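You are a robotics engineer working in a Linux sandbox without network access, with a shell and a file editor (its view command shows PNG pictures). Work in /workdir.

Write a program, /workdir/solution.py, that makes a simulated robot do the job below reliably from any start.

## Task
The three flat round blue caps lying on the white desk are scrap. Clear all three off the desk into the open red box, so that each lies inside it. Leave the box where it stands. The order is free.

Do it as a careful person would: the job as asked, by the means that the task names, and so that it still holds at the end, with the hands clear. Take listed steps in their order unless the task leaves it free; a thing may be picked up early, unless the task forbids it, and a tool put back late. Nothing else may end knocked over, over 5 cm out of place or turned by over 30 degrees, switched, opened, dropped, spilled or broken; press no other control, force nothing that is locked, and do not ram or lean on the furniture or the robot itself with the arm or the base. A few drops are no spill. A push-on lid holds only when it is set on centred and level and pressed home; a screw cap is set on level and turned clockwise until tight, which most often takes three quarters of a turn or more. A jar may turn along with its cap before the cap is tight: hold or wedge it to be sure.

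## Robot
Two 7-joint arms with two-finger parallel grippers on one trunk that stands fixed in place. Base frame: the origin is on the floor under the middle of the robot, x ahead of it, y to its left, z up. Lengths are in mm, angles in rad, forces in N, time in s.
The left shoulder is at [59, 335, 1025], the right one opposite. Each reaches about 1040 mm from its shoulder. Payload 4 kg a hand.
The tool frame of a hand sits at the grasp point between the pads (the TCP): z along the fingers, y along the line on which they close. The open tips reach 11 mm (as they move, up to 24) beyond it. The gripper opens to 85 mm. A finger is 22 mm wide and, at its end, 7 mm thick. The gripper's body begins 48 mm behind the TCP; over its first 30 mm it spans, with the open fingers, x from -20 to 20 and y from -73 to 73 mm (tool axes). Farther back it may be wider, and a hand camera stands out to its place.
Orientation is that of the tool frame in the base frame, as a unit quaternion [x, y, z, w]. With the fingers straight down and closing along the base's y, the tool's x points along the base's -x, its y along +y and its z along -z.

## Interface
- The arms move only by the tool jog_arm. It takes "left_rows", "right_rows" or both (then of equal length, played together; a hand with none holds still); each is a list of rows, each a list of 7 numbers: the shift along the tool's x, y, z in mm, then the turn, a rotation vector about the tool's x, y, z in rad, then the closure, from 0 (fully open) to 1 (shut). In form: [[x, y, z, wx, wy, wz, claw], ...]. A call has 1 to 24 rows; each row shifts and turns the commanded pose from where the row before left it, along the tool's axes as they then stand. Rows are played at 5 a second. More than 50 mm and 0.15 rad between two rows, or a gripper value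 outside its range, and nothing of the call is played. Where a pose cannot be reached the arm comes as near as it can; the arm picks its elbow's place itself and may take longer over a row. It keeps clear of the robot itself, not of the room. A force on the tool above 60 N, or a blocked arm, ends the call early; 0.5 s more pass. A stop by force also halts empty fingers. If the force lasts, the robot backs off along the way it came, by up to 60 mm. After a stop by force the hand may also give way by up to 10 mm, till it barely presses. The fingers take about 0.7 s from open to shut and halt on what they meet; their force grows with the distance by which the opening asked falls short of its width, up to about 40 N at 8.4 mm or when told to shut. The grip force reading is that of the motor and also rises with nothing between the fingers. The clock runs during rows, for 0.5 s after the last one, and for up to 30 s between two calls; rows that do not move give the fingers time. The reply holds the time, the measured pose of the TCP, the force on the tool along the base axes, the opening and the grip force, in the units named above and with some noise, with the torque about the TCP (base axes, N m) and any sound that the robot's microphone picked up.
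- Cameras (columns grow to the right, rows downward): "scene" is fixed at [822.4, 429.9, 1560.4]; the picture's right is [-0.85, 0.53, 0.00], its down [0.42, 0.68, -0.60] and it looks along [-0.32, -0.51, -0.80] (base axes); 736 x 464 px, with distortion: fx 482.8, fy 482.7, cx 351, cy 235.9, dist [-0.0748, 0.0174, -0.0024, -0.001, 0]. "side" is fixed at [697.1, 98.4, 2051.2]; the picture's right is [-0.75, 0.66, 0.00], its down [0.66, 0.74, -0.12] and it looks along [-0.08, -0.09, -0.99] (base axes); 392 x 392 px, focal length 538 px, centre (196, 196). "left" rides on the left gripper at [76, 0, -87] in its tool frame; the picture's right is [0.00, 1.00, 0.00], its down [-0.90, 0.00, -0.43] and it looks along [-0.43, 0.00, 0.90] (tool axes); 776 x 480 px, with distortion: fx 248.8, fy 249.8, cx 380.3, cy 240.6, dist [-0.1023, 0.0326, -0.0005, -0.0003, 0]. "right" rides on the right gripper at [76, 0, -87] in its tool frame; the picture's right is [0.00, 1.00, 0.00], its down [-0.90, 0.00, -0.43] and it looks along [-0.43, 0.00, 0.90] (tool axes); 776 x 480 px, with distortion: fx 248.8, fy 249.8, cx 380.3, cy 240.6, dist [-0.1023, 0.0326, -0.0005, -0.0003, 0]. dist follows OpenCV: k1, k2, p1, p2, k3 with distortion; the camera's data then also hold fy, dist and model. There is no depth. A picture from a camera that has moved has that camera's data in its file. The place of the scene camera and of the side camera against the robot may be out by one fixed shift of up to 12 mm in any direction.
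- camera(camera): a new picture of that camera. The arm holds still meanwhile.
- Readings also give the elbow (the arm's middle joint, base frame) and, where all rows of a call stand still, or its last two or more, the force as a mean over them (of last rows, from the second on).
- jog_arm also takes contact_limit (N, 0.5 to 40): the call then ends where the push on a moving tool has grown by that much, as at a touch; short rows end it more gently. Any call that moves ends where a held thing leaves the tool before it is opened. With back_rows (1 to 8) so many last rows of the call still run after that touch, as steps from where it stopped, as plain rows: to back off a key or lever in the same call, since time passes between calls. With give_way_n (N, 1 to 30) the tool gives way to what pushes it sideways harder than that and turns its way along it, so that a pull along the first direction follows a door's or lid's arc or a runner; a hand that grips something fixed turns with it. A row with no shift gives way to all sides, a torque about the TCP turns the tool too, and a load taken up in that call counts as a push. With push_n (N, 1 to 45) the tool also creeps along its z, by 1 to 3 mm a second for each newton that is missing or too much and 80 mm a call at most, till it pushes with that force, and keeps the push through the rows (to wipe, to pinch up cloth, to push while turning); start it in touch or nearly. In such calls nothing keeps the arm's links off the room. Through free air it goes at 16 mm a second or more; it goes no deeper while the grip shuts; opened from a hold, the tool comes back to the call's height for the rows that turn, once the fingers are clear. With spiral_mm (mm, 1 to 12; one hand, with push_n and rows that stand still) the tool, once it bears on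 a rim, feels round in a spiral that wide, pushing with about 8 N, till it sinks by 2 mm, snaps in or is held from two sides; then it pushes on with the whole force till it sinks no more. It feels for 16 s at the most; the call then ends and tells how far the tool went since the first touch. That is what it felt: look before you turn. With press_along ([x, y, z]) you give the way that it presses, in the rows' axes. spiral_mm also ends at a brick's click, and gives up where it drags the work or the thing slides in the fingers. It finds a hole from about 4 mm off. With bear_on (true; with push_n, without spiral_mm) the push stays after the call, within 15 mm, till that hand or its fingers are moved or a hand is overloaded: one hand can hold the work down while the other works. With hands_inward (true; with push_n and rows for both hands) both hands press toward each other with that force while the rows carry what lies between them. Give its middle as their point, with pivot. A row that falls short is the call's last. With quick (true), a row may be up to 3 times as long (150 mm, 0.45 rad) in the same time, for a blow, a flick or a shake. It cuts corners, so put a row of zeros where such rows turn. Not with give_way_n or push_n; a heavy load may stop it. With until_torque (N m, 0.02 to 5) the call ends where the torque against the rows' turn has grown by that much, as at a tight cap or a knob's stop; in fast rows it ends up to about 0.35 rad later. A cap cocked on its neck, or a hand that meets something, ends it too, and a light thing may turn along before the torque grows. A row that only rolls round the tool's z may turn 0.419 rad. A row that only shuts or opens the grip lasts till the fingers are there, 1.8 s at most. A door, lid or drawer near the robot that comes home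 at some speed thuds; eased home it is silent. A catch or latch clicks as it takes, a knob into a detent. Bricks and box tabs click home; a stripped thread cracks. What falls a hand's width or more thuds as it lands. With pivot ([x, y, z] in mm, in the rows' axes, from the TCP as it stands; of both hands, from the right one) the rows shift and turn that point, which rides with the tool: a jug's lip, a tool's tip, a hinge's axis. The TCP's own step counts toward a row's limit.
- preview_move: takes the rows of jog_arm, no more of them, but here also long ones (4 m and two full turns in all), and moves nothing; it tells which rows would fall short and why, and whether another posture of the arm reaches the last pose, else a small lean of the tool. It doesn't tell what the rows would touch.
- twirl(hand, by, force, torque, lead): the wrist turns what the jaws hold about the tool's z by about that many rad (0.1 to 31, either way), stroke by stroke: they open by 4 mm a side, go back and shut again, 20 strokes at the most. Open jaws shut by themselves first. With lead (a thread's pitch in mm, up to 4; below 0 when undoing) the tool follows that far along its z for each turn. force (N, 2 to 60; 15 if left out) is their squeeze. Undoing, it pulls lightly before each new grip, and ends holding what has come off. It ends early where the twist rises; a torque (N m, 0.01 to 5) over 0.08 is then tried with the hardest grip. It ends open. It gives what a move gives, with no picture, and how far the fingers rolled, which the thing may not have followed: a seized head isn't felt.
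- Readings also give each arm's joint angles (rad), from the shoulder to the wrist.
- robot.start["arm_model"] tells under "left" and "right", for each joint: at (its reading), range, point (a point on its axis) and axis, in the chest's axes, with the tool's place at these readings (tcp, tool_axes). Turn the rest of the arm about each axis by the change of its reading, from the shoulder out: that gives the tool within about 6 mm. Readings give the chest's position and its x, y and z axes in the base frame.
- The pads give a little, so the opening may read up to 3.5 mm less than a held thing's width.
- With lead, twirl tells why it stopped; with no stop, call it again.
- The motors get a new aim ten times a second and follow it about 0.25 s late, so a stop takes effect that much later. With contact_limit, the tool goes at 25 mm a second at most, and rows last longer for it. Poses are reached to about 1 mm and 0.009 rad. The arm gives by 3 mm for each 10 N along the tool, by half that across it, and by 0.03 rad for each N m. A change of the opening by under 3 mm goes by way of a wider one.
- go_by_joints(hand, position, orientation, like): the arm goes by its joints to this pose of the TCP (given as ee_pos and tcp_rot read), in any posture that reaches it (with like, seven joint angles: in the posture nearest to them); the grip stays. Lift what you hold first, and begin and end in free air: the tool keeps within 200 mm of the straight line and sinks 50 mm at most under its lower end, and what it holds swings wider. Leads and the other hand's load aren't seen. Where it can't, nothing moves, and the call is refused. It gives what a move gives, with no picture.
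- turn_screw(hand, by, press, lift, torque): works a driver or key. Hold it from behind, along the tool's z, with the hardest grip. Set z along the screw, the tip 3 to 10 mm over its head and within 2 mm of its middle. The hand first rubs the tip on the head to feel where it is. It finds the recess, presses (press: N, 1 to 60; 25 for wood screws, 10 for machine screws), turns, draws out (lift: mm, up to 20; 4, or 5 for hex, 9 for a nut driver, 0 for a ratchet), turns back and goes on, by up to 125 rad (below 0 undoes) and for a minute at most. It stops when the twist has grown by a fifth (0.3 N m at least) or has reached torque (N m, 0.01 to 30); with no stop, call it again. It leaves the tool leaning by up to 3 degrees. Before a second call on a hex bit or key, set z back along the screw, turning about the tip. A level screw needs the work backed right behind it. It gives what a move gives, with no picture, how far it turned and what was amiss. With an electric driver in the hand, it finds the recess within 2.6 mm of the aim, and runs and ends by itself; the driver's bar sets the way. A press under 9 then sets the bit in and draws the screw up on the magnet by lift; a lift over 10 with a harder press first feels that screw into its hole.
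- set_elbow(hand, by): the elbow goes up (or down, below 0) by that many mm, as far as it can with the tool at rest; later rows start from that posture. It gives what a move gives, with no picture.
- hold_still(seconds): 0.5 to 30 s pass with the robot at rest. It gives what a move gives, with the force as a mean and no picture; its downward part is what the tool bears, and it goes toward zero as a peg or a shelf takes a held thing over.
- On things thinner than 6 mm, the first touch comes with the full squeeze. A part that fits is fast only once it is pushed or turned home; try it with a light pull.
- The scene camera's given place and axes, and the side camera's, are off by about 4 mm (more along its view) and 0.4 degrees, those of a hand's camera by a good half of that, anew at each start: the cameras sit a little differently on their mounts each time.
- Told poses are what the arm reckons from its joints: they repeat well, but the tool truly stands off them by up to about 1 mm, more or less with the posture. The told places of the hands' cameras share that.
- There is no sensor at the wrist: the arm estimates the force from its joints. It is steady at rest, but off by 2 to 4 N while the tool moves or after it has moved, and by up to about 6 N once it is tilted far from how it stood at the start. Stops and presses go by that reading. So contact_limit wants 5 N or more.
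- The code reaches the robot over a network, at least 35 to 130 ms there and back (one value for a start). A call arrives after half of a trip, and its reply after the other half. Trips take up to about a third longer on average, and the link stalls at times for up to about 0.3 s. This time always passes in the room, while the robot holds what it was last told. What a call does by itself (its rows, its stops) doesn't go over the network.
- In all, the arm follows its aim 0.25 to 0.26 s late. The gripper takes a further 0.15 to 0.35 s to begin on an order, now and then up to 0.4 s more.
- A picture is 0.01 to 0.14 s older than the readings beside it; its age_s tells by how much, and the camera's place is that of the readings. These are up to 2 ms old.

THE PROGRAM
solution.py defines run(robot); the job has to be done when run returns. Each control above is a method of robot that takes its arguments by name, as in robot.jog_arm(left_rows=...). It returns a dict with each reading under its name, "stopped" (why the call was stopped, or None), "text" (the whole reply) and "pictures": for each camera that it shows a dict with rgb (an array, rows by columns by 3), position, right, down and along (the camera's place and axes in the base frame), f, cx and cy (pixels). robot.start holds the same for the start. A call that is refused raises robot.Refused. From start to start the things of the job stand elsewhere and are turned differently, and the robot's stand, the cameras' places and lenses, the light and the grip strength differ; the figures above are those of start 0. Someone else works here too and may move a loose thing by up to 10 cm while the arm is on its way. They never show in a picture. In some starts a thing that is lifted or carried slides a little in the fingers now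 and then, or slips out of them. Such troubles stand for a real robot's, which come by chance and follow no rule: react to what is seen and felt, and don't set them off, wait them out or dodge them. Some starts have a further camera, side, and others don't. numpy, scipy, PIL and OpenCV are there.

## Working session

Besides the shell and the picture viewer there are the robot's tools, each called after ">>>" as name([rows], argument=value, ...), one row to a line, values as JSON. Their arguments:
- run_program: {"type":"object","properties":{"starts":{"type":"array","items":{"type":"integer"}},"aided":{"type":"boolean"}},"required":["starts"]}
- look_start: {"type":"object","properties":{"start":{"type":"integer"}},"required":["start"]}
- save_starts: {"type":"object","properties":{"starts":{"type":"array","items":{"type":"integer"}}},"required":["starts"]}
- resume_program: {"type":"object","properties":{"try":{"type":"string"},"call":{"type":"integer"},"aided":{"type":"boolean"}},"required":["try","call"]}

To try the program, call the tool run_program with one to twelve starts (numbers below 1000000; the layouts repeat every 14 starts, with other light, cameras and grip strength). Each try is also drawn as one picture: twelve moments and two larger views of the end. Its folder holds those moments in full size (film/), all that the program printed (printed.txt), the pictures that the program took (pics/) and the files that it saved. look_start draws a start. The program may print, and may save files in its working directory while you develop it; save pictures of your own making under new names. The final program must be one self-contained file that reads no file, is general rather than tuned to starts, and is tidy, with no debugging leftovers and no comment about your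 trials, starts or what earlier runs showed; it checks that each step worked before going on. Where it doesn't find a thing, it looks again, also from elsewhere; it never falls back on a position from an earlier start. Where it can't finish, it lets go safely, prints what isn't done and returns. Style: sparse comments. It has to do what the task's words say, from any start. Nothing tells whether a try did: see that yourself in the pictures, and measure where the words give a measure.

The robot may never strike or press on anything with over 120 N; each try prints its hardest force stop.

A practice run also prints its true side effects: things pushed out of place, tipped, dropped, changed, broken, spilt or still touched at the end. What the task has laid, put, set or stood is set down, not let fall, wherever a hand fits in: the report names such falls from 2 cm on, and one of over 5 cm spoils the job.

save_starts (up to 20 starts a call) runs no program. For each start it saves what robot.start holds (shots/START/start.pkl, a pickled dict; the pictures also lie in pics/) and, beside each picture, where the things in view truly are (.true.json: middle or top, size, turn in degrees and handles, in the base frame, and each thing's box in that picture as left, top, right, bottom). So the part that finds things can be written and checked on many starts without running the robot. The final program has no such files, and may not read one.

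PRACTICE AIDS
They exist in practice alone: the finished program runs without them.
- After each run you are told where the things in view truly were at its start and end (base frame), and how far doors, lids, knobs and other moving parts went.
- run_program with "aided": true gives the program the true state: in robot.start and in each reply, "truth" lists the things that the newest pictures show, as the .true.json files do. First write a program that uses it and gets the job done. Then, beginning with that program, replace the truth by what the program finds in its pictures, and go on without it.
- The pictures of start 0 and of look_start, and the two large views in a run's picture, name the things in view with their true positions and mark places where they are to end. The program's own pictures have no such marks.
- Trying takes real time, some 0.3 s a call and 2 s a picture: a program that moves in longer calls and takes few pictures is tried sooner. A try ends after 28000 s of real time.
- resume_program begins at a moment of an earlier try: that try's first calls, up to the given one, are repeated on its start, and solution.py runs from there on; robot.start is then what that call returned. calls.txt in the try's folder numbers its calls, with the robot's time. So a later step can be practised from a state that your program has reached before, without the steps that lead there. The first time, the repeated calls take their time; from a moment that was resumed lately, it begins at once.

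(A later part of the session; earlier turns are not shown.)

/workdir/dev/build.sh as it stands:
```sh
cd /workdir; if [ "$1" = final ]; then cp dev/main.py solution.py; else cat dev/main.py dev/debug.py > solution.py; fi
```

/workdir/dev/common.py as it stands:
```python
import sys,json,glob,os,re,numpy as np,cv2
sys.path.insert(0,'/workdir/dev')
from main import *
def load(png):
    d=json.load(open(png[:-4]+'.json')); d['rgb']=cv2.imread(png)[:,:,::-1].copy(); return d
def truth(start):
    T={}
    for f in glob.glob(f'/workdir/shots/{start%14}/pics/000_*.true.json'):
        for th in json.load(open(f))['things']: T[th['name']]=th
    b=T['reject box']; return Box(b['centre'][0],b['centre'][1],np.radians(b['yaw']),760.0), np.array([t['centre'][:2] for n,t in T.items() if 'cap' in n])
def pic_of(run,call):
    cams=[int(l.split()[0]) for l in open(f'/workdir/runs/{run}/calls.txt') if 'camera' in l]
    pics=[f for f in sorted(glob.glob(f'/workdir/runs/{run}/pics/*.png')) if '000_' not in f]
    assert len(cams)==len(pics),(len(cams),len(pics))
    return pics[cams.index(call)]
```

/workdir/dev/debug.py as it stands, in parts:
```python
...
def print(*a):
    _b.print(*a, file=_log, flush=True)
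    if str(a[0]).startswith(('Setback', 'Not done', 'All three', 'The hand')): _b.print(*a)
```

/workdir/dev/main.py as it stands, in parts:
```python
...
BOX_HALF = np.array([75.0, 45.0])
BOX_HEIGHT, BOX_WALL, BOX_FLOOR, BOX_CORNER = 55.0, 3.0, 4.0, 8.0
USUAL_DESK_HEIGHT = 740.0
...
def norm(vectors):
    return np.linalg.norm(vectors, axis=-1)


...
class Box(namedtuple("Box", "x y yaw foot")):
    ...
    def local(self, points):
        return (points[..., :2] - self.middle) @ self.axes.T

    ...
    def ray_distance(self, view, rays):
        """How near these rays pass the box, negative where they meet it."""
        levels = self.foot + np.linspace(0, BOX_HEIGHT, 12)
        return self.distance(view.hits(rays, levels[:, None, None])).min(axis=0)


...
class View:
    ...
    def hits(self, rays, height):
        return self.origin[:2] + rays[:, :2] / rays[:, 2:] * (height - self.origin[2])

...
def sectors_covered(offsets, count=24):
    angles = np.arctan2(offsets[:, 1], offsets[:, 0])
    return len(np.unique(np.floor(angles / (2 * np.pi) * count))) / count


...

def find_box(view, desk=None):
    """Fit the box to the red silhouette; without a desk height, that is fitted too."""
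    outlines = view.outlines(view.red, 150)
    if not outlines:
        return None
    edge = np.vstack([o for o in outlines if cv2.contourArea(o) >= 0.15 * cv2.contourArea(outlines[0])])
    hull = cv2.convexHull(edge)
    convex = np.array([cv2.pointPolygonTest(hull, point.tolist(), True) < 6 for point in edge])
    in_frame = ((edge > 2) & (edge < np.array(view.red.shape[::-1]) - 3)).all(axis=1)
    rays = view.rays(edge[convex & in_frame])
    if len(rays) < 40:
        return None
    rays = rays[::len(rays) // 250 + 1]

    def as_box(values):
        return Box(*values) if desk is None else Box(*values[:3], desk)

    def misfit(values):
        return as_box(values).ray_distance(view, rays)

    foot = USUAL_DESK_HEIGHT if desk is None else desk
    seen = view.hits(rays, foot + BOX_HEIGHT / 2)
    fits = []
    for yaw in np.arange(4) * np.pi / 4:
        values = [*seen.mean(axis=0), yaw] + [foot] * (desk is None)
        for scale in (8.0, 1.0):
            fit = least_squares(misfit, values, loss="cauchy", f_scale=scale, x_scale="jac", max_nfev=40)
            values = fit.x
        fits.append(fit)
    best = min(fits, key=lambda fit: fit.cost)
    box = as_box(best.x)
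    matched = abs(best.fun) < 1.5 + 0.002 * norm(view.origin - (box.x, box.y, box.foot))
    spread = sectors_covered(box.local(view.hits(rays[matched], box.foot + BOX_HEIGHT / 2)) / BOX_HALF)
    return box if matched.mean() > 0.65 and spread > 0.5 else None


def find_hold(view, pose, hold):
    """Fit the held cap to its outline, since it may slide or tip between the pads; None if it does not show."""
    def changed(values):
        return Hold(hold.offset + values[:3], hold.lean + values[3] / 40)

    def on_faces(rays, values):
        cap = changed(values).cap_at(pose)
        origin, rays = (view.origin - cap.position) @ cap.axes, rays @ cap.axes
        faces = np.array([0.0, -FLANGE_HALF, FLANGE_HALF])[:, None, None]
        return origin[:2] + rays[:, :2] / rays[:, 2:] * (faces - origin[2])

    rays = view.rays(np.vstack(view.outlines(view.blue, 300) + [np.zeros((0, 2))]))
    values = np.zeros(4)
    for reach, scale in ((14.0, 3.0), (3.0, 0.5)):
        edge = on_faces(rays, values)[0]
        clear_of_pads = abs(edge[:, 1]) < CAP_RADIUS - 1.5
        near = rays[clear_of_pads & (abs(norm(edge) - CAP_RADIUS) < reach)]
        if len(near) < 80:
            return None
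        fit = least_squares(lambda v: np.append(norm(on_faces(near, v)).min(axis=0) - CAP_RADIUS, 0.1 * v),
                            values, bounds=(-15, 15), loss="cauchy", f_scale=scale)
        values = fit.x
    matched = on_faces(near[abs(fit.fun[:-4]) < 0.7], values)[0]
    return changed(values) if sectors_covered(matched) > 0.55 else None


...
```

View /workdir/dev/scene.png

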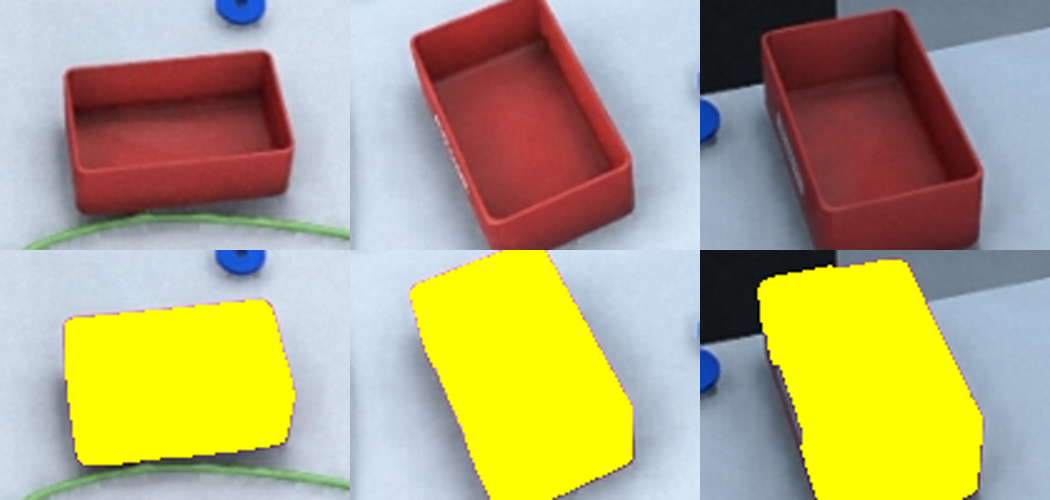

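```bash
cd /workdir && cp dev/main.py dev/main_v3.py && python3 - <<'E'
s=open('dev/main.py').read()
def rep(a,b,n=1):
    global s
    assert s.count(a)==n,(a,s.count(a))
    s=s.replace(a,b)
def between(a,b,new):
    global s
    i=s.index(a); j=s.index(b,i); s=s[:i]+new+s[j:]
between("def find_box(","def find_hold(",'''def find_box(view, desk=None):
    """Fit the box to the red silhouette; without a desk height, that is fitted too."""
    outlines = view.outlines(view.red, 150)
    if not outlines:
        return None
    edge = outlines[0]
    hull = cv2.convexHull(edge)
    convex = np.array([cv2.pointPolygonTest(hull, point.tolist(), True) < 6 for point in edge])
    in_frame = ((edge > 2) & (edge < np.array(view.red.shape[::-1]) - 3)).all(axis=1)
    rays = view.rays(edge[convex & in_frame])
    if len(rays) < 40:
        return None
    rays = rays[::len(rays) // 250 + 1]
    foot = desk or USUAL_DESK_HEIGHT

    def as_box(values):
        """A higher foot brings the box nearer to the camera, at the same place in the picture."""
        middle, height = values[:2], foot + values[3] * (desk is None)
        middle = middle + (view.origin[:2] - middle) * (height - foot) / (view.origin[2] - foot - BOX_HEIGHT / 2)
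        return Box(*middle, values[2] / BOX_HALF[0], height)

    def fitted(values):
        for scale in (8.0, 1.0):
            fit = least_squares(lambda v: as_box(v).ray_distance(view, rays), values,
                                loss="cauchy", f_scale=scale, max_nfev=40)
            values = fit.x
        return fit

    seen = view.hits(rays, foot + BOX_HEIGHT / 2).mean(axis=0)
    best = min((fitted([*seen, yaw * BOX_HALF[0], 0.0]) for yaw in np.arange(4) * np.pi / 4),
               key=lambda fit: fit.cost)
    box = as_box(best.x)
    matched = abs(best.fun) < 1.5 + 0.002 * norm(view.origin - (box.x, box.y, box.foot))
    spread = sectors_covered(box.local(view.hits(rays[matched], box.foot + BOX_HEIGHT / 2)) / BOX_HALF)
    return box if matched.mean() > 0.65 and spread > 0.5 and abs(box.foot - foot) < 150 else None


''')
open('dev/main.py','w').write(s)
E
cat > dev/t10.py <<'E'
from common import *
import main, main_v3, time
from multiprocessing import Pool
def job(f):
    st=int(re.search(r'(?:start|shots/)(\d+)',f).group(1)); tb,_=truth(st); p=load(f); v=View(p)
    hand='left' in f or 'right' in f
    if hand and not (v.origin[2]>945 and norm(v.origin[:2]-tb.middle)<25): return None
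    out=[]
    for m in (main_v3,main):
        t=time.time(); b=m.find_box(m.View(p))
        out.append((None if b is None else np.array([b.x-tb.x,b.y-tb.y,(np.degrees(b.yaw-tb.yaw)+90)%180-90,b.foot-760]),time.time()-t))
    return f,hand,out
fs=[]
for r in sorted(glob.glob('runs/0*')):
    if r<'runs/006' or r.startswith(('runs/007','runs/008')): continue
    for c in ('scene','side'): fs+=[f for f in sorted(glob.glob(f'{r}/pics/*_{c}.png')) if '000_' not in f][:1]
    if r.startswith(('runs/010','runs/011')): fs+=[f for f in sorted(glob.glob(f'{r}/pics/*_[lr]*.png')) if '000_' not in f]
with Pool(2) as p: R=[r for r in p.map(job,fs) if r]
for hand in (False,True):
    for k in (0,1):
        S=[r for r in R if r[1]==hand]; E=np.array([r[2][k][0] for r in S if r[2][k][0] is not None])
        print('hand' if hand else 'fixed',k,len(S),'none',[r[0][5:] for r in S if r[2][k][0] is None],'max',abs(E).max(0).round(1),'t',round(np.mean([r[2][k][1] for r in S]),2))
print(np.max([abs(r[2][0][0]-r[2][1][0]) for r in R if r[1] and r[2][0][0] is not None and r[2][1][0] is not None],0).round(2))
E
python3 dev/t10.py
```

```text
fixed 0 72 none ['006_start6/pics/007_scene.png', '010_start29/pics/007_scene.png', '011_start31/pics/008_side.png', '011_start32/pics/007_scene.png', '011_start36/pics/008_side.png', '012_start42/pics/008_side.png'] max [29.4 34.9  1.  31.5] t 0.15
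fixed 1 72 none [] max [29.4 34.9  1.  31.5] t 0.14
hand 0 162 none [] max [4.7 3.5 0.7 4.3] t 0.15
hand 1 162 none [] max [4.7 3.5 0.7 4.3] t 0.14
[0. 0. 0. 0.]
```

```bash
cd /workdir && cat dev/build.sh && wc -l dev/main.py && sed -n 1,360p dev/main.py
```

```text
cd /workdir; if [ "$1" = final ]; then cp dev/main.py solution.py; else cat dev/main.py dev/debug.py > solution.py; fi
852 dev/main.py
"""Clear the three blue caps off the desk into the red box. Lengths in mm, angles in rad."""
from collections import namedtuple
from itertools import product

import cv2
import numpy as np
from scipy.optimize import least_squares
from scipy.spatial.transform import Rotation

CAP_COUNT = 3
CAP_RADIUS, CAP_HEIGHT, FLANGE_HEIGHT, FLANGE_HALF = 20.0, 8.0, 6.0, 2.0
BOX_HALF = np.array([75.0, 45.0])
BOX_HEIGHT, BOX_WALL, BOX_FLOOR, BOX_CORNER = 55.0, 3.0, 4.0, 8.0
USUAL_DESK_HEIGHT = 740.0

FULL_OPENING, PICK_OPENING, RELEASE_OPENING = 85.0, 58.0, 47.0
PAD_HALF = 11.0
REST_JOINTS = [0.0, 0.15, 0.0, 1.7, 0.0, 1.3, 0.0]
CAMERA_IN_TOOL = np.array([76.0, 0.0, -87.0])
FREE_SIGHT = np.radians(28)  # the hand camera sees past the fingers up to this angle from tool z

CARRY_HEIGHT = BOX_HEIGHT + 20.0
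TIP_CLEARANCE = 1.0
WALL_MARGIN = 4.0
LARGEST_DROP = 15.0
SPOT_GRID = np.arange(-44, 45, 4.0), np.arange(-17.5, 18, 2.5)
SPOTS = np.array(list(product(*SPOT_GRID)))
MAX_ROUNDS = 14

# For each kind of look: the fingertips' height over the desk, and how much is to show past the fingers.
CAP_VIEW, BOX_VIEW, SURVEY_VIEW, WIDE_VIEW = (110.0, 65.0), (85.0, 90.0), (150.0, 110.0), (220.0, 130.0)

UP = np.array([0.0, 0.0, 1.0])
SIDES = {"left": 1, "right": -1}

Pose = namedtuple("Pose", "position axes")
Plan = namedtuple("Plan", "cost pose")


class Setback(Exception):
    """A step did not work; the job goes on from a fresh look."""


# Geometry

def norm(vectors):
    return np.linalg.norm(vectors, axis=-1)


def unit(angle):
    return np.stack([np.cos(angle), np.sin(angle)], axis=-1)


def nearest_turn(angle, reference):
    return reference + (angle - reference + np.pi) % (2 * np.pi) - np.pi


def raised(pose, by):
    return Pose(pose.position + by * UP, pose.axes)


def tool_axes(heading, lean=0.0, roll=0.0):
    """Fingers down with the camera towards heading, then turned about tool y and tool x."""
    c, s = unit(heading)
    upright = np.array([[c, s, 0.0], [s, -c, 0.0], [0.0, 0.0, -1.0]])
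    return upright @ Rotation.from_euler("YX", [lean, roll]).as_matrix()


def heading_and_tilt(axes):
    tilt = np.cross(-UP, axes[:, 2])
    tilt = tilt / np.sinc(np.arcsin(norm(tilt)) / np.pi)
    x_axis = Rotation.from_rotvec(-tilt).apply(axes[:, 0])
    return np.arctan2(x_axis[1], x_axis[0]), tilt


def tip_reach(opening):
    """How far the fingertips stand beyond the TCP; they swing on a 57.5 mm link."""
    return np.sqrt(57.5 ** 2 - (opening / 2 - 5.7) ** 2) - 33.0


def hand_outline(opening):
    """Points on the hand's outline in the tool frame."""
    pad, tip = opening / 2, tip_reach(2 * CAP_RADIUS)
    edges = [((PAD_HALF, pad, tip), (PAD_HALF, pad + 7, tip), 2),
             ((0, pad, tip), (0, pad + 7, tip), 2),
             ((PAD_HALF, pad + 13, tip - 6), (PAD_HALF, pad + 13, tip - 33), 7),
             ((13, pad + 13, tip - 37), (13, pad + 31, tip - 46), 7),
             ((13, pad + 31, tip - 50), (13, 72, -62), 5),
             ((20, pad + 12, tip - 38), (20, pad + 8, -60), 9),
             ((20, pad, tip - 38), (38, 20, -78), 5)]
    quarter = np.vstack([np.linspace(*edge) for edge in edges])
    camera = list(product((50, 75, 100), (-25, 25), (-70,)))
    return np.vstack([quarter * (sx, sy, 1) for sx, sy in product((-1, 1), repeat=2)] + [camera])


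def cap_outline():
    """Points on a level cap, from the middle of its flange."""
    ring = unit(np.linspace(0, 2 * np.pi, 16, endpoint=False))
    return np.vstack([np.c_[ring * CAP_RADIUS, np.full(16, -FLANGE_HALF)],
                      np.c_[ring[::2] * 13, np.full(8, -FLANGE_HEIGHT)]])


class Box(namedtuple("Box", "x y yaw foot")):
    @property
    def middle(self):
        return np.array([self.x, self.y])

    @property
    def axes(self):
        return unit(np.array([self.yaw, self.yaw + np.pi / 2]))

    def local(self, points):
        return (points[..., :2] - self.middle) @ self.axes.T

    def distance(self, points):
        """Level distance from the outer wall, negative inside."""
        beyond = np.abs(self.local(points)) - BOX_HALF + BOX_CORNER
        return norm(np.maximum(beyond, 0)) + np.minimum(beyond.max(axis=-1), 0) - BOX_CORNER

    def holds(self, point):
        return self.distance(point) < 0

    def ray_distance(self, view, rays):
        """How near these rays pass the box, negative where they meet it."""
        levels = self.foot + np.linspace(0, BOX_HEIGHT, 12)
        return self.distance(view.hits(rays, levels[:, None, None])).min(axis=0)


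class Hold(namedtuple("Hold", "offset lean")):
    """Where the middle of a held cap's flange is in the tool frame, and at which lean it lies level."""

    @classmethod
    def for_pick(cls, axes):
        """The grip with the lowest fingertip corner just off the desk and the flange well on the pads."""
        slope = axes[2, 0]
        tcp_height = TIP_CLEARANCE - tip_reach(2 * CAP_RADIUS) * axes[2, 2] + PAD_HALF * abs(slope)
        x = -8.0 * slope
        z = (FLANGE_HEIGHT - tcp_height - x * slope) / axes[2, 2]
        return cls(np.array([x, 0.0, z]), np.arcsin(slope))

    @property
    def axes(self):
        return tool_axes(0.0, self.lean).T

    def cap_at(self, pose):
        return Pose(pose.position + pose.axes @ self.offset, pose.axes @ self.axes)

    def pose_at(self, middle, axes):
        return Pose(middle - axes @ self.offset, axes)


# Vision

class View:
    def __init__(self, picture, shift=0.0):
        self.rgb = cv2.GaussianBlur(picture["rgb"].astype(np.float32), (0, 0), 0.6)
        self.origin = np.array(picture["position"], float) + shift
        self.axes = np.array([picture["right"], picture["down"], picture["along"]], float)
        self.lens = np.array([[picture["f"], 0, picture["cx"]],
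                              [0, picture.get("fy", picture["f"]), picture["cy"]], [0, 0, 1.0]])
        self.distortion = np.array(picture.get("dist", np.zeros(5)), float)
        r, g, b = self.rgb.transpose(2, 0, 1)
        self.blue = (b > 1.9 * r + 6) & (b > 1.45 * g + 6)
        self.red = (r > 1.3 * g + 6) & (r > 1.15 * b + 6)
        green = (g > 1.15 * r + 6) & (g > 1.15 * b + 6)
        grey = self.rgb.mean(axis=2)
        coloured = self.blue | self.red | green
        self.dark = ~coloured & (grey < 0.4 * np.percentile(grey, 95))
        self.light = ~coloured & ~self.dark

    def pixels(self, points):
        local = (points.reshape(-1, 3) - self.origin) @ self.axes.T
        local[:, 2] = np.maximum(local[:, 2], 1.0)
        pixels = cv2.projectPoints(local, np.zeros(3), np.zeros(3), self.lens, self.distortion)[0]
        return pixels.reshape(points.shape[:-1] + (2,))

    def sample(self, image, points, outside=0.0):
        pixels = np.rint(self.pixels(points))
        inside = ((pixels >= 0) & (pixels < image.shape[1::-1])).all(axis=-1)
        column, row = np.moveaxis(pixels * inside[..., None], -1, 0).astype(int)
        return np.where(inside, image[row, column], outside)

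    def rays(self, pixels):
        if len(pixels) == 0:
            return np.zeros((0, 3))
        flat = cv2.undistortPointsIter(pixels.reshape(-1, 1, 2).astype(float), self.lens,
                                       self.distortion, None, None, (cv2.TERM_CRITERIA_COUNT, 30, 0))
        rays = np.c_[flat[:, 0], np.ones(len(flat))] @ self.axes
        return rays[rays[:, 2] < -0.4 * norm(rays)]

    def hits(self, rays, height):
        return self.origin[:2] + rays[:, :2] / rays[:, 2:] * (height - self.origin[2])

    def outlines(self, mask, least_area):
        """Outer contours of the mask in pixels, the largest first."""
        fine = cv2.resize(mask.astype(np.uint8) * 255, None, fx=3, fy=3) > 100
        contours = cv2.findContours(fine.astype(np.uint8), cv2.RETR_EXTERNAL, cv2.CHAIN_APPROX_NONE)[0]
        contours = sorted(contours, key=cv2.contourArea, reverse=True)
        return [((c[::3, 0] - 1) / 3).astype(np.float32) for c in contours
                if cv2.contourArea(c) > 9 * least_area]


def sectors_covered(offsets, count=24):
    angles = np.arctan2(offsets[:, 1], offsets[:, 0])
    return len(np.unique(np.floor(angles / (2 * np.pi) * count))) / count


def circles(middle, radii, height):
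    ring = unit(np.linspace(0, 2 * np.pi, 36, endpoint=False))
    points = np.vstack([middle + radius * ring for radius in radii])
    return np.c_[points, np.full(len(points), height)]


def is_filled(view, middle, height):
    """Whether a disc is blue all over, but for what the box or the dark hand hides of it."""
    face = circles(middle, (9, 13, 16), height)
    blue = view.sample(view.blue, face).mean()
    hidden = view.sample(view.red | view.dark, face, outside=1.0).mean()
    return blue > 0.85 or (blue > 0.42 and view.sample(view.light, face).mean() < 0.12 and hidden > 0.1)


def find_caps(view, height):
    """Middles of the cap-sized blue discs at this height; a disc may be half hidden."""
    caps = []
    for outline in view.outlines(view.blue, 25):
        rays = view.rays(outline)
        if len(rays) < 16:
            continue
        edge = view.hits(rays, height)
        along = np.roll(edge, -3, axis=0) - np.roll(edge, 3, axis=0)
        inward = along[:, ::-1] * (1, -1) / np.maximum(norm(along), 1e-6)[:, None]
        inward *= -np.sign(cv2.contourArea(edge.astype(np.float32), oriented=True))
        # Seen at a slant, the flange's side widens the outline.
        edge += inward * FLANGE_HALF * abs((rays[:, :2] / rays[:, 2:] * inward).sum(axis=1, keepdims=True))
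        slack = 1.3 + 0.002 * norm(view.origin - np.append(edge[0], height))
        for _ in range(CAP_COUNT + 1):
            guesses = (edge + CAP_RADIUS * inward)[::len(edge) // 200 + 1]
            offsets = guesses[:, None] - edge
            votes = (abs(norm(offsets) - CAP_RADIUS) < slack) & ((offsets * inward).sum(-1) > 0)
            middle = guesses[votes.sum(axis=1).argmax()]
            near = norm(edge - middle) < CAP_RADIUS + 6
            middle = least_squares(lambda m: norm(edge[near] - m) - CAP_RADIUS, middle,
                                   loss="cauchy", f_scale=slack / 2).x
            offsets = middle - edge
            facing = (offsets * inward).sum(axis=-1) > 0.8 * norm(offsets)
            on_rim = (abs(norm(offsets) - CAP_RADIUS) < slack) & facing
            if (sectors_covered(offsets[on_rim]) > 0.42 and is_filled(view, middle, height)
                    and all(norm(middle - cap) > 12 for cap in caps)):
                caps.append(middle)
            keep = abs(norm(offsets) - CAP_RADIUS) > slack
            edge, inward = edge[keep], inward[keep]
            if len(edge) < 16:
                break
    return caps


def find_box(view, desk=None):
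    """Fit the box to the red silhouette; without a desk height, that is fitted too."""
    outlines = view.outlines(view.red, 150)
    if not outlines:
        return None
    edge = outlines[0]
    hull = cv2.convexHull(edge)
    convex = np.array([cv2.pointPolygonTest(hull, point.tolist(), True) < 6 for point in edge])
    in_frame = ((edge > 2) & (edge < np.array(view.red.shape[::-1]) - 3)).all(axis=1)
    rays = view.rays(edge[convex & in_frame])
    if len(rays) < 40:
        return None
    rays = rays[::len(rays) // 250 + 1]
    foot = desk or USUAL_DESK_HEIGHT

    def as_box(values):
        """A higher foot brings the box nearer to the camera, at the same place in the picture."""
        middle, height = values[:2], foot + values[3] * (desk is None)
        middle = middle + (view.origin[:2] - middle) * (height - foot) / (view.origin[2] - foot - BOX_HEIGHT / 2)
        return Box(*middle, values[2] / BOX_HALF[0], height)

    def fitted(values):
        for scale in (8.0, 1.0):
            fit = least_squares(lambda v: as_box(v).ray_distance(view, rays), values,
                                loss="cauchy", f_scale=scale, max_nfev=40)
            values = fit.x
        return fit

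    seen = view.hits(rays, foot + BOX_HEIGHT / 2).mean(axis=0)
    best = min((fitted([*seen, yaw * BOX_HALF[0], 0.0]) for yaw in np.arange(4) * np.pi / 4),
               key=lambda fit: fit.cost)
    box = as_box(best.x)
    matched = abs(best.fun) < 1.5 + 0.002 * norm(view.origin - (box.x, box.y, box.foot))
    spread = sectors_covered(box.local(view.hits(rays[matched], box.foot + BOX_HEIGHT / 2)) / BOX_HALF)
    return box if matched.mean() > 0.65 and spread > 0.5 and abs(box.foot - foot) < 150 else None


def find_hold(view, pose, hold):
    """Fit the held cap to its outline, since it may slide or tip between the pads; None if it does not show."""
    def changed(values):
        return Hold(hold.offset + values[:3], hold.lean + values[3] / 40)

    def on_faces(rays, values):
        cap = changed(values).cap_at(pose)
        origin, rays = (view.origin - cap.position) @ cap.axes, rays @ cap.axes
        faces = np.array([0.0, -FLANGE_HALF, FLANGE_HALF])[:, None, None]
        return origin[:2] + rays[:, :2] / rays[:, 2:] * (faces - origin[2])

    rays = view.rays(np.vstack(view.outlines(view.blue, 300) + [np.zeros((0, 2))]))
    values = np.zeros(4)
    for reach, scale in ((14.0, 3.0), (3.0, 0.5)):
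        edge = on_faces(rays, values)[0]
        clear_of_pads = abs(edge[:, 1]) < CAP_RADIUS - 1.5
        near = rays[clear_of_pads & (abs(norm(edge) - CAP_RADIUS) < reach)]
        if len(near) < 80:
            return None
        fit = least_squares(lambda v: np.append(norm(on_faces(near, v)).min(axis=0) - CAP_RADIUS, 0.1 * v),
                            values, bounds=(-15, 15), loss="cauchy", f_scale=scale)
        values = fit.x
    matched = on_faces(near[abs(fit.fun[:-4]) < 0.7], values)[0]
    return changed(values) if sectors_covered(matched) > 0.55 else None


def box_has_moved(view, box):
    """Whether the picture shows red well beside the box, or the desk well within it."""
    red, light = [box.ray_distance(view, view.rays(6 * np.argwhere(mask[::6, ::6])[:, ::-1]))
                  for mask in (view.red, view.light)]
    return ((red > 10) & (red < 110)).sum() + (light < -10).sum() > 100 + 0.05 * len(red)


def lies_on_white(view, cap, desk):
    """Whether most of what borders on the cap is the light desk, or the box standing before it."""
    return view.sample(view.light | view.red, circles(cap, (CAP_RADIUS + 12,), desk), outside=0.5).mean() > 0.5


def lies_on_red(view, cap, desk):
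    """Whether more of the box than of the desk shows round the cap."""
    around = circles(cap, (CAP_RADIUS + 8, CAP_RADIUS + 16), desk + BOX_FLOOR)
    return view.sample(view.red, around).mean() > view.sample(view.light, around).mean()


def clutter_at(view, points):
    """Whether a hand camera shows something dark or coloured at these places, the hand itself aside."""
    clutter = ~view.light
    clutter[int(view.lens[1, 2] + 15):] = False
    return view.sample(clutter, points)


# Planning

def plan_pick(arm, cap, others, box, view=None):
    """The reachable grip that keeps the hand clearest of everything else, as upright as may be."""
    outline = hand_outline(PICK_OPENING)
    footprint = np.array(list(product((-14, -7, 0, 7, 14), (-50, -43, -36, -29, 29, 36, 43, 50))))
    middle = np.append(cap, box.foot + FLANGE_HEIGHT)
    plans = []
    for turn in np.radians(np.arange(-120, 121, 10)):
        heading = arm.bearing(cap) + turn
        crowding = 0.0
        if view is not None:
            crowding = clutter_at(view, middle + footprint @ tool_axes(heading)[:, :2].T).mean()
        for lean in np.radians(np.arange(-20, 31, 2.5)):
            axes = tool_axes(heading, lean)
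            pose = Hold.for_pick(axes).pose_at(middle, axes)
```

```bash
cd /workdir && sed -n 360,760p dev/main.py
```

```text
            pose = Hold.for_pick(axes).pose_at(middle, axes)
            if not (arm.reaches(pose) and arm.reaches(raised(pose, CARRY_HEIGHT))):
                continue
            points = pose.position + outline @ axes.T
            height = points[:, 2] - box.foot
            gaps = [np.hypot(np.maximum(box.distance(points), 0), np.maximum(height - BOX_HEIGHT, 0))]
            gaps += [np.hypot(np.maximum(norm(points[:, :2] - other) - CAP_RADIUS, 0),
                              2 * np.maximum(height - CAP_HEIGHT, 0)) for other in others]
            gap = np.min(gaps)
            cost = (max(0, 16 - gap) + 8 * max(0, 6 - gap) + 80 * crowding
                    + 10 * abs(lean) + 40 * lean ** 2 + 1.5 * abs(turn))
            if gap > 1:
                plans.append(Plan(cost, pose))
    return min(plans, key=lambda plan: plan.cost, default=None)


def lowest_heights(points, inside, margin):
    """For each spot, how low over the box floor these points may go; all in the box's axes."""
    over_rim = BOX_HEIGHT - BOX_FLOOR + margin - 1 - points[:, 2]
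    room = BOX_HALF - BOX_WALL - margin
    along, across = [np.where(abs(SPOT_GRID[i][:, None] + points[:, i]) > room[i], over_rim, 0).max(axis=1)
                     for i in range(2)]
    heights = np.maximum(np.maximum.outer(along, across).ravel(), 0.5 - points[:, 2].min())
    low = points[points[:, 2] < points[:, 2].min() + CAP_HEIGHT + 1]
    for cap in inside:
        over_cap = ((SPOTS[:, None] + low[:, :2] - cap) ** 2).sum(axis=-1) < (CAP_RADIUS + 1.5) ** 2
        heights = np.maximum(heights, np.where(over_cap, CAP_HEIGHT + 1 - low[:, 2], 0).max(axis=1))
    return heights


def overlap(caps, others):
    return 3 * np.maximum(2 * CAP_RADIUS + 5 - norm(caps[:, None] - others), 0)


def placings(arm, hold, box, inside, margin):
    """Cost and pose for each spot. The hand fits the box lengthwise only, and leans to get at its ends."""
    outline = np.vstack([hand_outline(RELEASE_OPENING) - hold.offset, cap_outline() @ hold.axes.T])
    bearing = arm.bearing(box.middle)
    headings = [nearest_turn(box.yaw + side + skew, bearing)
                for side in (-np.pi / 2, np.pi / 2) for skew in np.radians((-12, 0, 12))]
    headings = [heading for heading in headings if abs(heading - bearing) < np.radians(110)]
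    costs, poses = np.full(len(SPOTS), np.inf), [None] * len(SPOTS)
    for angles in product(headings, np.radians(np.arange(-10, 31, 5)), np.radians(np.arange(-20, 21, 4))):
        axes = tool_axes(*angles)
        points = outline @ axes.T
        heights = lowest_heights(np.c_[points[:, :2] @ box.axes.T, points[:, 2]], inside, margin)
        drop = heights - FLANGE_HEIGHT
        slant = np.arccos(min(1.0, (axes @ hold.axes)[2, 2]))
        cost = drop + 3 * np.maximum(drop - 9, 0) + 5 * slant
        pose = hold.pose_at(np.c_[box.middle + SPOTS @ box.axes, box.foot + BOX_FLOOR + heights], axes)
        usable = (drop < LARGEST_DROP) & arm.reaches(pose) & arm.reaches(raised(pose, CARRY_HEIGHT))
        for i in np.flatnonzero(usable & (cost < costs)):
            costs[i], poses[i] = cost[i], Pose(pose.position[i], axes)
    return costs + overlap(SPOTS, inside).sum(axis=1), poses


def plan_place(arm, hold, box, inside, still_to_come, margin=WALL_MARGIN):
    """The pose that brings the held cap down to a free part of the floor and leaves room for the rest."""
    inside = box.local(np.reshape(inside, (-1, 2)))
    costs, poses = placings(arm, hold, box, inside, margin)
    if not np.isfinite(costs).any():
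        return None
    if still_to_come:
        nearer = arm.job.nearest_arm(box.middle)
        later = costs if nearer is arm else np.minimum(costs, placings(nearer, hold, box, inside, margin)[0])
        spots, later = SPOTS[np.isfinite(later)], later[np.isfinite(later)]
        second, mutual = overlap(SPOTS, spots) + later, overlap(spots, spots)
        if still_to_come > 1:
            second = np.array([(row[:, None] + row + mutual).min(axis=1) for row in second])
        costs = costs + 0.9 * second.min(axis=1)
    return Plan(costs.min(), poses[costs.argmin()])


# Motion

class Arm:
    def __init__(self, job, name):
        self.job, self.name, self.side = job, name, SIDES[name]
        joints = np.array(job.state["arm_model"][name]["point"])
        self.shoulder = np.array(job.state["chest position"]) + joints[1]
        self.span = 0.975 * (norm(joints[3] - joints[1]) + norm(joints[5] - joints[3]))
        self.hand_length = norm(job.state["arm_model"][name]["tcp"] - joints[5])
        self.rest_pose = Pose(self.shoulder + (360.0, 0.0, 30.0), tool_axes(0.0))
        self.opening = FULL_OPENING
        self.camera_offset = np.zeros(3)
        self.parked = False

    @property
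    def pose(self):
        state = self.job.state
        return Pose(np.array(state[self.name + "_ee_pos"], float),
                    Rotation.from_quat(state[self.name + "_tcp_rot"]).as_matrix())

    @property
    def width(self):
        return self.job.state[self.name + "_gripper_width"]

    @property
    def gripping(self):
        return self.opening == 0 and self.width > 2.5

    def bearing(self, point):
        return np.arctan2(point[1] - self.shoulder[1], point[0] - self.shoulder[0])

    def reaches(self, pose):
        return norm(pose.position - self.hand_length * pose.axes[:, 2] - self.shoulder) < self.span

    def play(self, steps, **options):
        """Play the steps; returns why they were stopped, if they were."""
        rows = [[*map(float, step), 1.0 - self.opening / FULL_OPENING] for step in steps]
        for first in range(0, len(rows), 24):
            reply = self.job.robot.jog_arm(**{self.name + "_rows": rows[first:first + 24]}, **options)
            self.job.state.update(reply)
            if reply["stopped"]:
                return reply["stopped"]
        return None

    def glide(self, goal, step, **options):
        """Go straight to the goal, turning the way that keeps the last joint within its range."""
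        start = self.pose
        heading, tilt = heading_and_tilt(start.axes)
        end_heading, end_tilt = heading_and_tilt(goal.axes)
        wrist = self.job.state[self.name + "_joint angles"][6]
        heading = nearest_turn(heading, self.bearing(start.position) - self.side * wrist)
        end_heading = nearest_turn(end_heading, self.bearing(goal.position))
        travel = goal.position - start.position
        count = int(max(norm(travel) / step, np.hypot(end_heading - heading, norm(end_tilt - tilt)) / 0.13)) + 1
        path = [Rotation.from_rotvec(t).as_matrix() @ tool_axes(h) for h, t in
                zip(np.linspace(heading, end_heading, count + 1), np.linspace(tilt, end_tilt, count + 1))]
        self.parked = False
        return self.play([[*(a.T @ travel / count), *Rotation.from_matrix(a.T @ b).as_rotvec()]
                          for a, b in zip(path, path[1:])], **options)

    def settle(self, goal):
        """Make up for what friction and sag leave of a small move."""
        for _ in range(3):
            self.move(goal)
            error = self.pose.position - goal.position
            if abs(error[2]) < 0.7 and norm(error) < 2:
                return

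    def move(self, goal, step=35.0):
        for _ in range(2):
            held = self.gripping
            stopped = self.glide(goal, step)
            if held and not self.gripping:
                raise Setback("the cap slipped out of the fingers")
            if not stopped and norm(self.pose.position - goal.position) < 3.5:
                return
        raise Setback(f"the {self.name} hand did not get where it was sent ({stopped or 'out of reach'})")

    def feel_down(self, goal, step, limit):
        """Go down to the goal or to the first touch; returns whether it was stopped."""
        return self.glide(goal, step, contact_limit=limit) is not None

    def set_opening(self, opening):
        self.opening = opening
        self.play(np.zeros((2, 6)))

    def lowest_point(self, pose):
        return (pose.position + hand_outline(RELEASE_OPENING) @ pose.axes.T)[:, 2].min()

    def with_tips_at(self, pose, height):
        return raised(pose, height - self.lowest_point(pose))

    def viewpoint(self, point, desk, height, room):
        """Fingertips at this height over the desk, camera over the point with room to spare past the fingers."""
        heading = self.bearing(point)
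        for lean in np.radians(np.arange(0, 36, 2.5)):
            axes = tool_axes(heading, lean)
            pose = self.with_tips_at(Pose(np.zeros(3), axes), desk + height)
            camera = pose.position + axes @ CAMERA_IN_TOOL
            back = max(0.0, room - (camera[2] - desk) * np.tan(FREE_SIGHT - lean))
            pose.position[:2] = point - back * unit(heading) - camera[:2]
            if self.reaches(pose):
                return pose
        return None

    def park(self):
        if not self.parked:
            self.move(self.rest_pose, step=45.0)
            self.parked = True

    def unwind(self):
        """Change to the plain elbow-up posture, in which no joint is near its end."""
        position, axes = self.rest_pose
        try:
            self.job.state.update(self.job.robot.go_by_joints(
                hand=self.name, position=position.tolist(),
                orientation=Rotation.from_matrix(axes).as_quat().tolist(), like=REST_JOINTS))
        except self.job.robot.Refused as refusal:
            print(f"The {self.name} arm keeps its posture:", refusal)

    def look(self):
        picture = self.job.robot.camera(camera=self.name)["pictures"][self.name]
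        return View(picture, shift=self.pose.axes @ self.camera_offset)


# The job

class Job:
    def __init__(self, robot):
        self.robot = robot
        self.state = dict(robot.start)
        self.fixed_cameras = {name: np.zeros(3) for name in robot.start["pictures"] if name not in SIDES}
        self.arms = [Arm(self, name) for name in SIDES]
        self.box = None
        self.desk = None
        self.desk_felt = False
        self.pick_pose = None
        self.attempts = []

    def nearest_arm(self, point):
        return min(self.arms, key=lambda arm: norm(point - arm.shoulder[:2]))

    def use(self, arm):
        for other in self.arms:
            if other is not arm:
                other.park()
        self.arm = arm

    def fixed_views(self):
        for name, shift in self.fixed_cameras.items():
            yield View(self.robot.camera(camera=name)["pictures"][name], shift)

    def align_fixed_cameras(self, views):
        """Shift the fixed cameras so that they place the box where the hand camera does."""
        for name, view in zip(self.fixed_cameras, views):
            box = find_box(view, self.desk)
            if box is not None and norm(self.box.middle - box.middle) < 40:
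                self.fixed_cameras[name][:2] += self.box.middle - box.middle

    def caps_in(self, view):
        """The caps that this view shows on the desk and in the box."""
        box = self.box
        on_desk, in_box = [], []
        for cap in find_caps(view, box.foot + FLANGE_HEIGHT):
            if box.holds(cap):
                depth = view.origin[2] - box.foot - FLANGE_HEIGHT
                in_box.append(cap + (view.origin[:2] - cap) * BOX_FLOOR / depth)
            elif norm(cap - box.middle) < 550 and lies_on_white(view, cap, box.foot):
                on_desk.append(cap)
        return on_desk, in_box

    def view_from_above(self, point, desk, height, room):
        """A picture from over the point, by the other arm if a free hand cannot get there; else None."""
        if not self.arm.gripping and self.arm.viewpoint(point, desk, height, room) is None:
            self.use(self.nearest_arm(point))
        pose = self.arm.viewpoint(point, desk, height, room)
        if pose is None:
            return None
        self.arm.move(pose, step=25.0 if self.arm.gripping else 40.0)
        return self.arm.look()

    def box_guesses(self):
        """Where to look for the box: where it stood, where the fixed cameras show it, then from high up."""
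        if self.box is not None:
            yield self.box
        for view in self.fixed_views():
            box = find_box(view, self.desk)
            if box is not None:
                yield box
        for y in (0, 200, -200):
            yield Box(self.arm.shoulder[0] + 600, y, 0.0, (self.desk or USUAL_DESK_HEIGHT) + 120)

    def look_into_box(self, height, room):
        """Find the box with a hand camera from straight above; returns that picture."""
        for guess in self.box_guesses():
            for _ in range(3):
                view = self.view_from_above(guess.middle, guess.foot, height, room)
                box = view and find_box(view)
                if not box or (self.desk_felt and abs(box.foot - self.desk) > 25):
                    break
                if norm(box.middle - guess.middle) < 30 and abs(box.foot - guess.foot) < 40:
                    self.adopt_box(box, view)
                    return view
                guess = box
        raise Setback("the red box was not found")

    def adopt_box(self, box, view):
        """Once the desk has been felt, the box's size in the picture shows the camera's error along its view."""
        if not self.desk_felt:
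            self.desk = box.foot
        error = view.axes[2] * (self.desk - box.foot) / view.axes[2, 2]
        view.origin += error
        self.arm.camera_offset += error @ self.arm.pose.axes
        self.box = Box(*(box.middle + error[:2]), box.yaw, self.desk)

    def take_bearings(self):
        """With the arms out of the way, find the box from afar, then closely."""
        for arm in self.arms:
            arm.unwind()
            arm.park()
        views = list(self.fixed_views())
        self.box = next(filter(None, map(find_box, views)), None)
        if self.box is not None:
            self.use(self.nearest_arm(self.box.middle))
        self.look_into_box(*SURVEY_VIEW)
        self.align_fixed_cameras(views)

    def survey(self):
        """Look into the box and over the desk, from more places until all caps are accounted for."""
        on_desk, in_box = self.caps_in(self.look_into_box(*SURVEY_VIEW))
        for view in self.further_views():
            seen = self.caps_in(view)[0]
            on_desk += [cap for cap in seen if all(norm(cap - known) > 30 for known in on_desk)]
            if len(on_desk) + len(in_box) >= CAP_COUNT:
                break
        return on_desk, in_box

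    def further_views(self):
        yield from self.fixed_views()
        for offset in ((-130, 0), (-100, -170), (-100, 130), (60, 0)):
            view = self.view_from_above(self.box.middle + offset, self.desk, *WIDE_VIEW)
            if view is not None:
                yield view
        self.arm.park()
        yield from self.fixed_views()

    def choose(self, on_desk, in_box):
        """The hardest cap goes first, while the box has most room, and by the arm that does it best."""
        choices = []
        for cap in on_desk:
            tried = [arm for spot, arm in self.attempts if norm(cap - spot) < 25]
            options = []
            for arm in self.arms:
                pick = plan_pick(arm, cap, [other for other in on_desk if other is not cap], self.box)
                place = pick and plan_place(arm, Hold.for_pick(pick.pose.axes), self.box, in_box, len(on_desk) - 1)
                if place:
                    options.append((pick.cost + place.cost + 4 * (arm is not self.arm) + 10 * tried.count(arm), arm))
            if options:
                cost, arm = min(options, key=lambda option: option[0])
                choices.append(((len(tried), -cost), arm, cap))
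        if not choices:
            raise Setback("no cap that is left can be gripped and brought to the box")
        return min(choices, key=lambda choice: choice[0])[1:]

    def sight_cap(self, view, expected, within):
        seen = self.caps_in(view)[0]
        cap = min(seen, key=lambda cap: norm(cap - expected), default=None)
        if cap is None or norm(cap - expected) > within:
            raise Setback("the cap is no longer where it was seen")
        return cap, [other for other in seen if other is not cap]

    def pick(self, cap, on_desk):
        arm = self.arm
        arm.opening = PICK_OPENING
        viewpoint = arm.viewpoint(cap, self.desk, *CAP_VIEW)
        if viewpoint is None:
            raise Setback("the cap is out of reach")
        arm.move(viewpoint)
        view = arm.look()
        unseen = [other for other in on_desk if other is not cap]
        cap, others = self.sight_cap(view, cap, 35)
        others += [other for other in unseen if all(norm(other - seen) > 30 for seen in others + [cap])]
        plan = plan_pick(arm, cap, others, self.box, view)
        if plan is None:
            raise Setback("there is no room for the fingers round the cap")
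        axes = plan.pose.axes
        hold = Hold.for_pick(axes)

        def grip_pose(above):
            return hold.pose_at(np.append(cap, self.desk + FLANGE_HEIGHT + above), axes)

        arm.move(grip_pose(CARRY_HEIGHT))
        view = arm.look()
        cap, _ = self.sight_cap(view, cap, 12)
        if box_has_moved(view, self.box):
            raise Setback("the box has been moved")
        if arm.feel_down(grip_pose(16.0), 6.0, 10.0):
            raise Setback("the hand met something on its way down to the cap")
        cap, _ = self.sight_cap(arm.look(), cap, 8)
        leeway = 5.0 if self.desk_felt else 18.0
        arm.move(grip_pose(leeway - 1))

        # The tips swing out as they shut, so the touch with open fingers lies below the grip pose.
        swing = -axes[2, 2] * (tip_reach(2 * CAP_RADIUS) - tip_reach(PICK_OPENING)) + TIP_CLEARANCE
        touched = arm.feel_down(grip_pose(-swing - leeway - 2), 1.0, 7.0)
        higher = arm.pose.position[2] - grip_pose(-swing).position[2]
        self.desk_felt = False
        if not touched or higher > leeway - 1:
            raise Setback("the fingertips did not meet the desk where expected")
        self.desk += higher
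        self.box = self.box._replace(foot=self.desk)
        cap, _ = self.sight_cap(arm.look(), cap, 5 + abs(higher))

        arm.settle(grip_pose(0.0))
        arm.set_opening(0.0)
        if not CAP_RADIUS < arm.width < 2 * CAP_RADIUS + 4:
            arm.set_opening(PICK_OPENING)
            raise Setback("the fingers did not close on the cap")
        self.pick_pose, self.desk_felt = arm.pose, True
        arm.move(grip_pose(CARRY_HEIGHT), step=15.0)
        self.checked_hold(arm.look(), hold)
        return hold

    def checked_hold(self, view, hold):
        """The hold as it now is. The cap lies midway between the pads, which shows the camera's sideways error."""
        seen = find_hold(view, self.arm.pose, hold)
        if seen is None:
```

```bash
cd /workdir && cat dev/debug.py && cat dev/inject3.py && ls runs | tail -20
```

```text
# ---- development logging ----
_run = run
def _wrap(owner, name, show):
    f = owner[name] if isinstance(owner, dict) else getattr(owner, name)
    def g(*a, **k):
        r = f(*a, **k)
        show(r, *a, **k)
        return r
    if isinstance(owner, dict): owner[name] = g
    else: setattr(owner, name, g)
_r = lambda v, n=1: np.round(np.array(v, float), n).tolist()
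def _play(r, arm, steps, **k):
    st = arm.job.state; n = arm.name
    print(f"  t={st['clock']} {n} rows={len(steps)} {k or ''} p={st[n+'_ee_pos']} w={st[n+'_gripper_width']} F={st[n+'_contact_force']} q4={st[n+'_joint angles'][3]} q7={st[n+'_joint angles'][6]} el={st[n+'_elbow'][2]} {(r or '')[:90]}", *[l for l in st['text'].split('\n') if 'sound' in l or 'hear' in l or 'thud' in l])
_wrap(Arm, 'play', _play)
_wrap(globals(), 'find_box', lambda r, *a: print('    box', r and _r([r.x, r.y, np.degrees(r.yaw), r.foot])))
_wrap(Job, 'adopt_box', lambda r, j, *a: print('    adopt', _r([j.box.x, j.box.y, np.degrees(j.box.yaw), j.desk]), 'cam', _r(j.arm.camera_offset)))
_wrap(globals(), 'box_has_moved', lambda r, *a: r and print('    BOX MOVED'))
_wrap(Job, 'caps_in', lambda r, *a: print('    caps desk', _r(r[0]), 'box', _r(r[1])))
_wrap(Job, 'choose', lambda r, *a: print('CHOOSE', r[0].name, _r(r[1])))
_wrap(globals(), 'find_hold', lambda r, v, p, h: print('    slid', r and _r(np.r_[r.offset - h.offset, np.degrees(r.lean - h.lean)])))
def _pl(r, arm, hold, box, inside, n, *m):
    if r and m:
        c = r.pose.position + r.pose.axes @ hold.offset; h, t = heading_and_tilt(r.pose.axes)
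        print('PLACE uv', _r(box.local(c)), 'xy', _r(c[:2]), 'drop', _r(c[2] - box.foot - 9), 'h', _r(np.degrees(h), 0), 'tilt', _r(np.degrees(norm(t)), 0), 'inside', _r(box.local(np.reshape(inside, (-1, 2)))))
_wrap(globals(), 'plan_place', _pl)
def _pk(r, arm, cap, others, box, *v):
    if r and v:
        h, t = heading_and_tilt(r.pose.axes); print('PICK', _r(cap), 'cost', _r(r.cost), 'h', _r(np.degrees(h), 0), 'lean', _r(np.degrees(norm(t)), 0))
_wrap(globals(), 'plan_pick', _pk)
import builtins as _b
_log = open('log.txt', 'w')
def print(*a):
    _b.print(*a, file=_log, flush=True)
    if str(a[0]).startswith(('Setback', 'Not done', 'All three', 'The hand')): _b.print(*a)

# ---- development: fewer fixed cameras ----
import os as _os
_init = Job.__init__
def _i(job, robot):
    _init(job, robot)
    job.fixed_cameras.pop('side', None)
    if int(robot.start['left_ee_pos'][0] * 10) % 2:
        job.fixed_cameras.clear()
    print('Setback INJECTED cameras', list(job.fixed_cameras))
Job.__init__ = _i
010_start26
010_start27
010_start28
010_start29
010_start30
011_start31
011_start32
011_start33
011_start34
011_start35
011_start36
012_start38
012_start42
012_start43
012_start44
013_start45
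013_start46
013_start48
013_start54
013_start56
```

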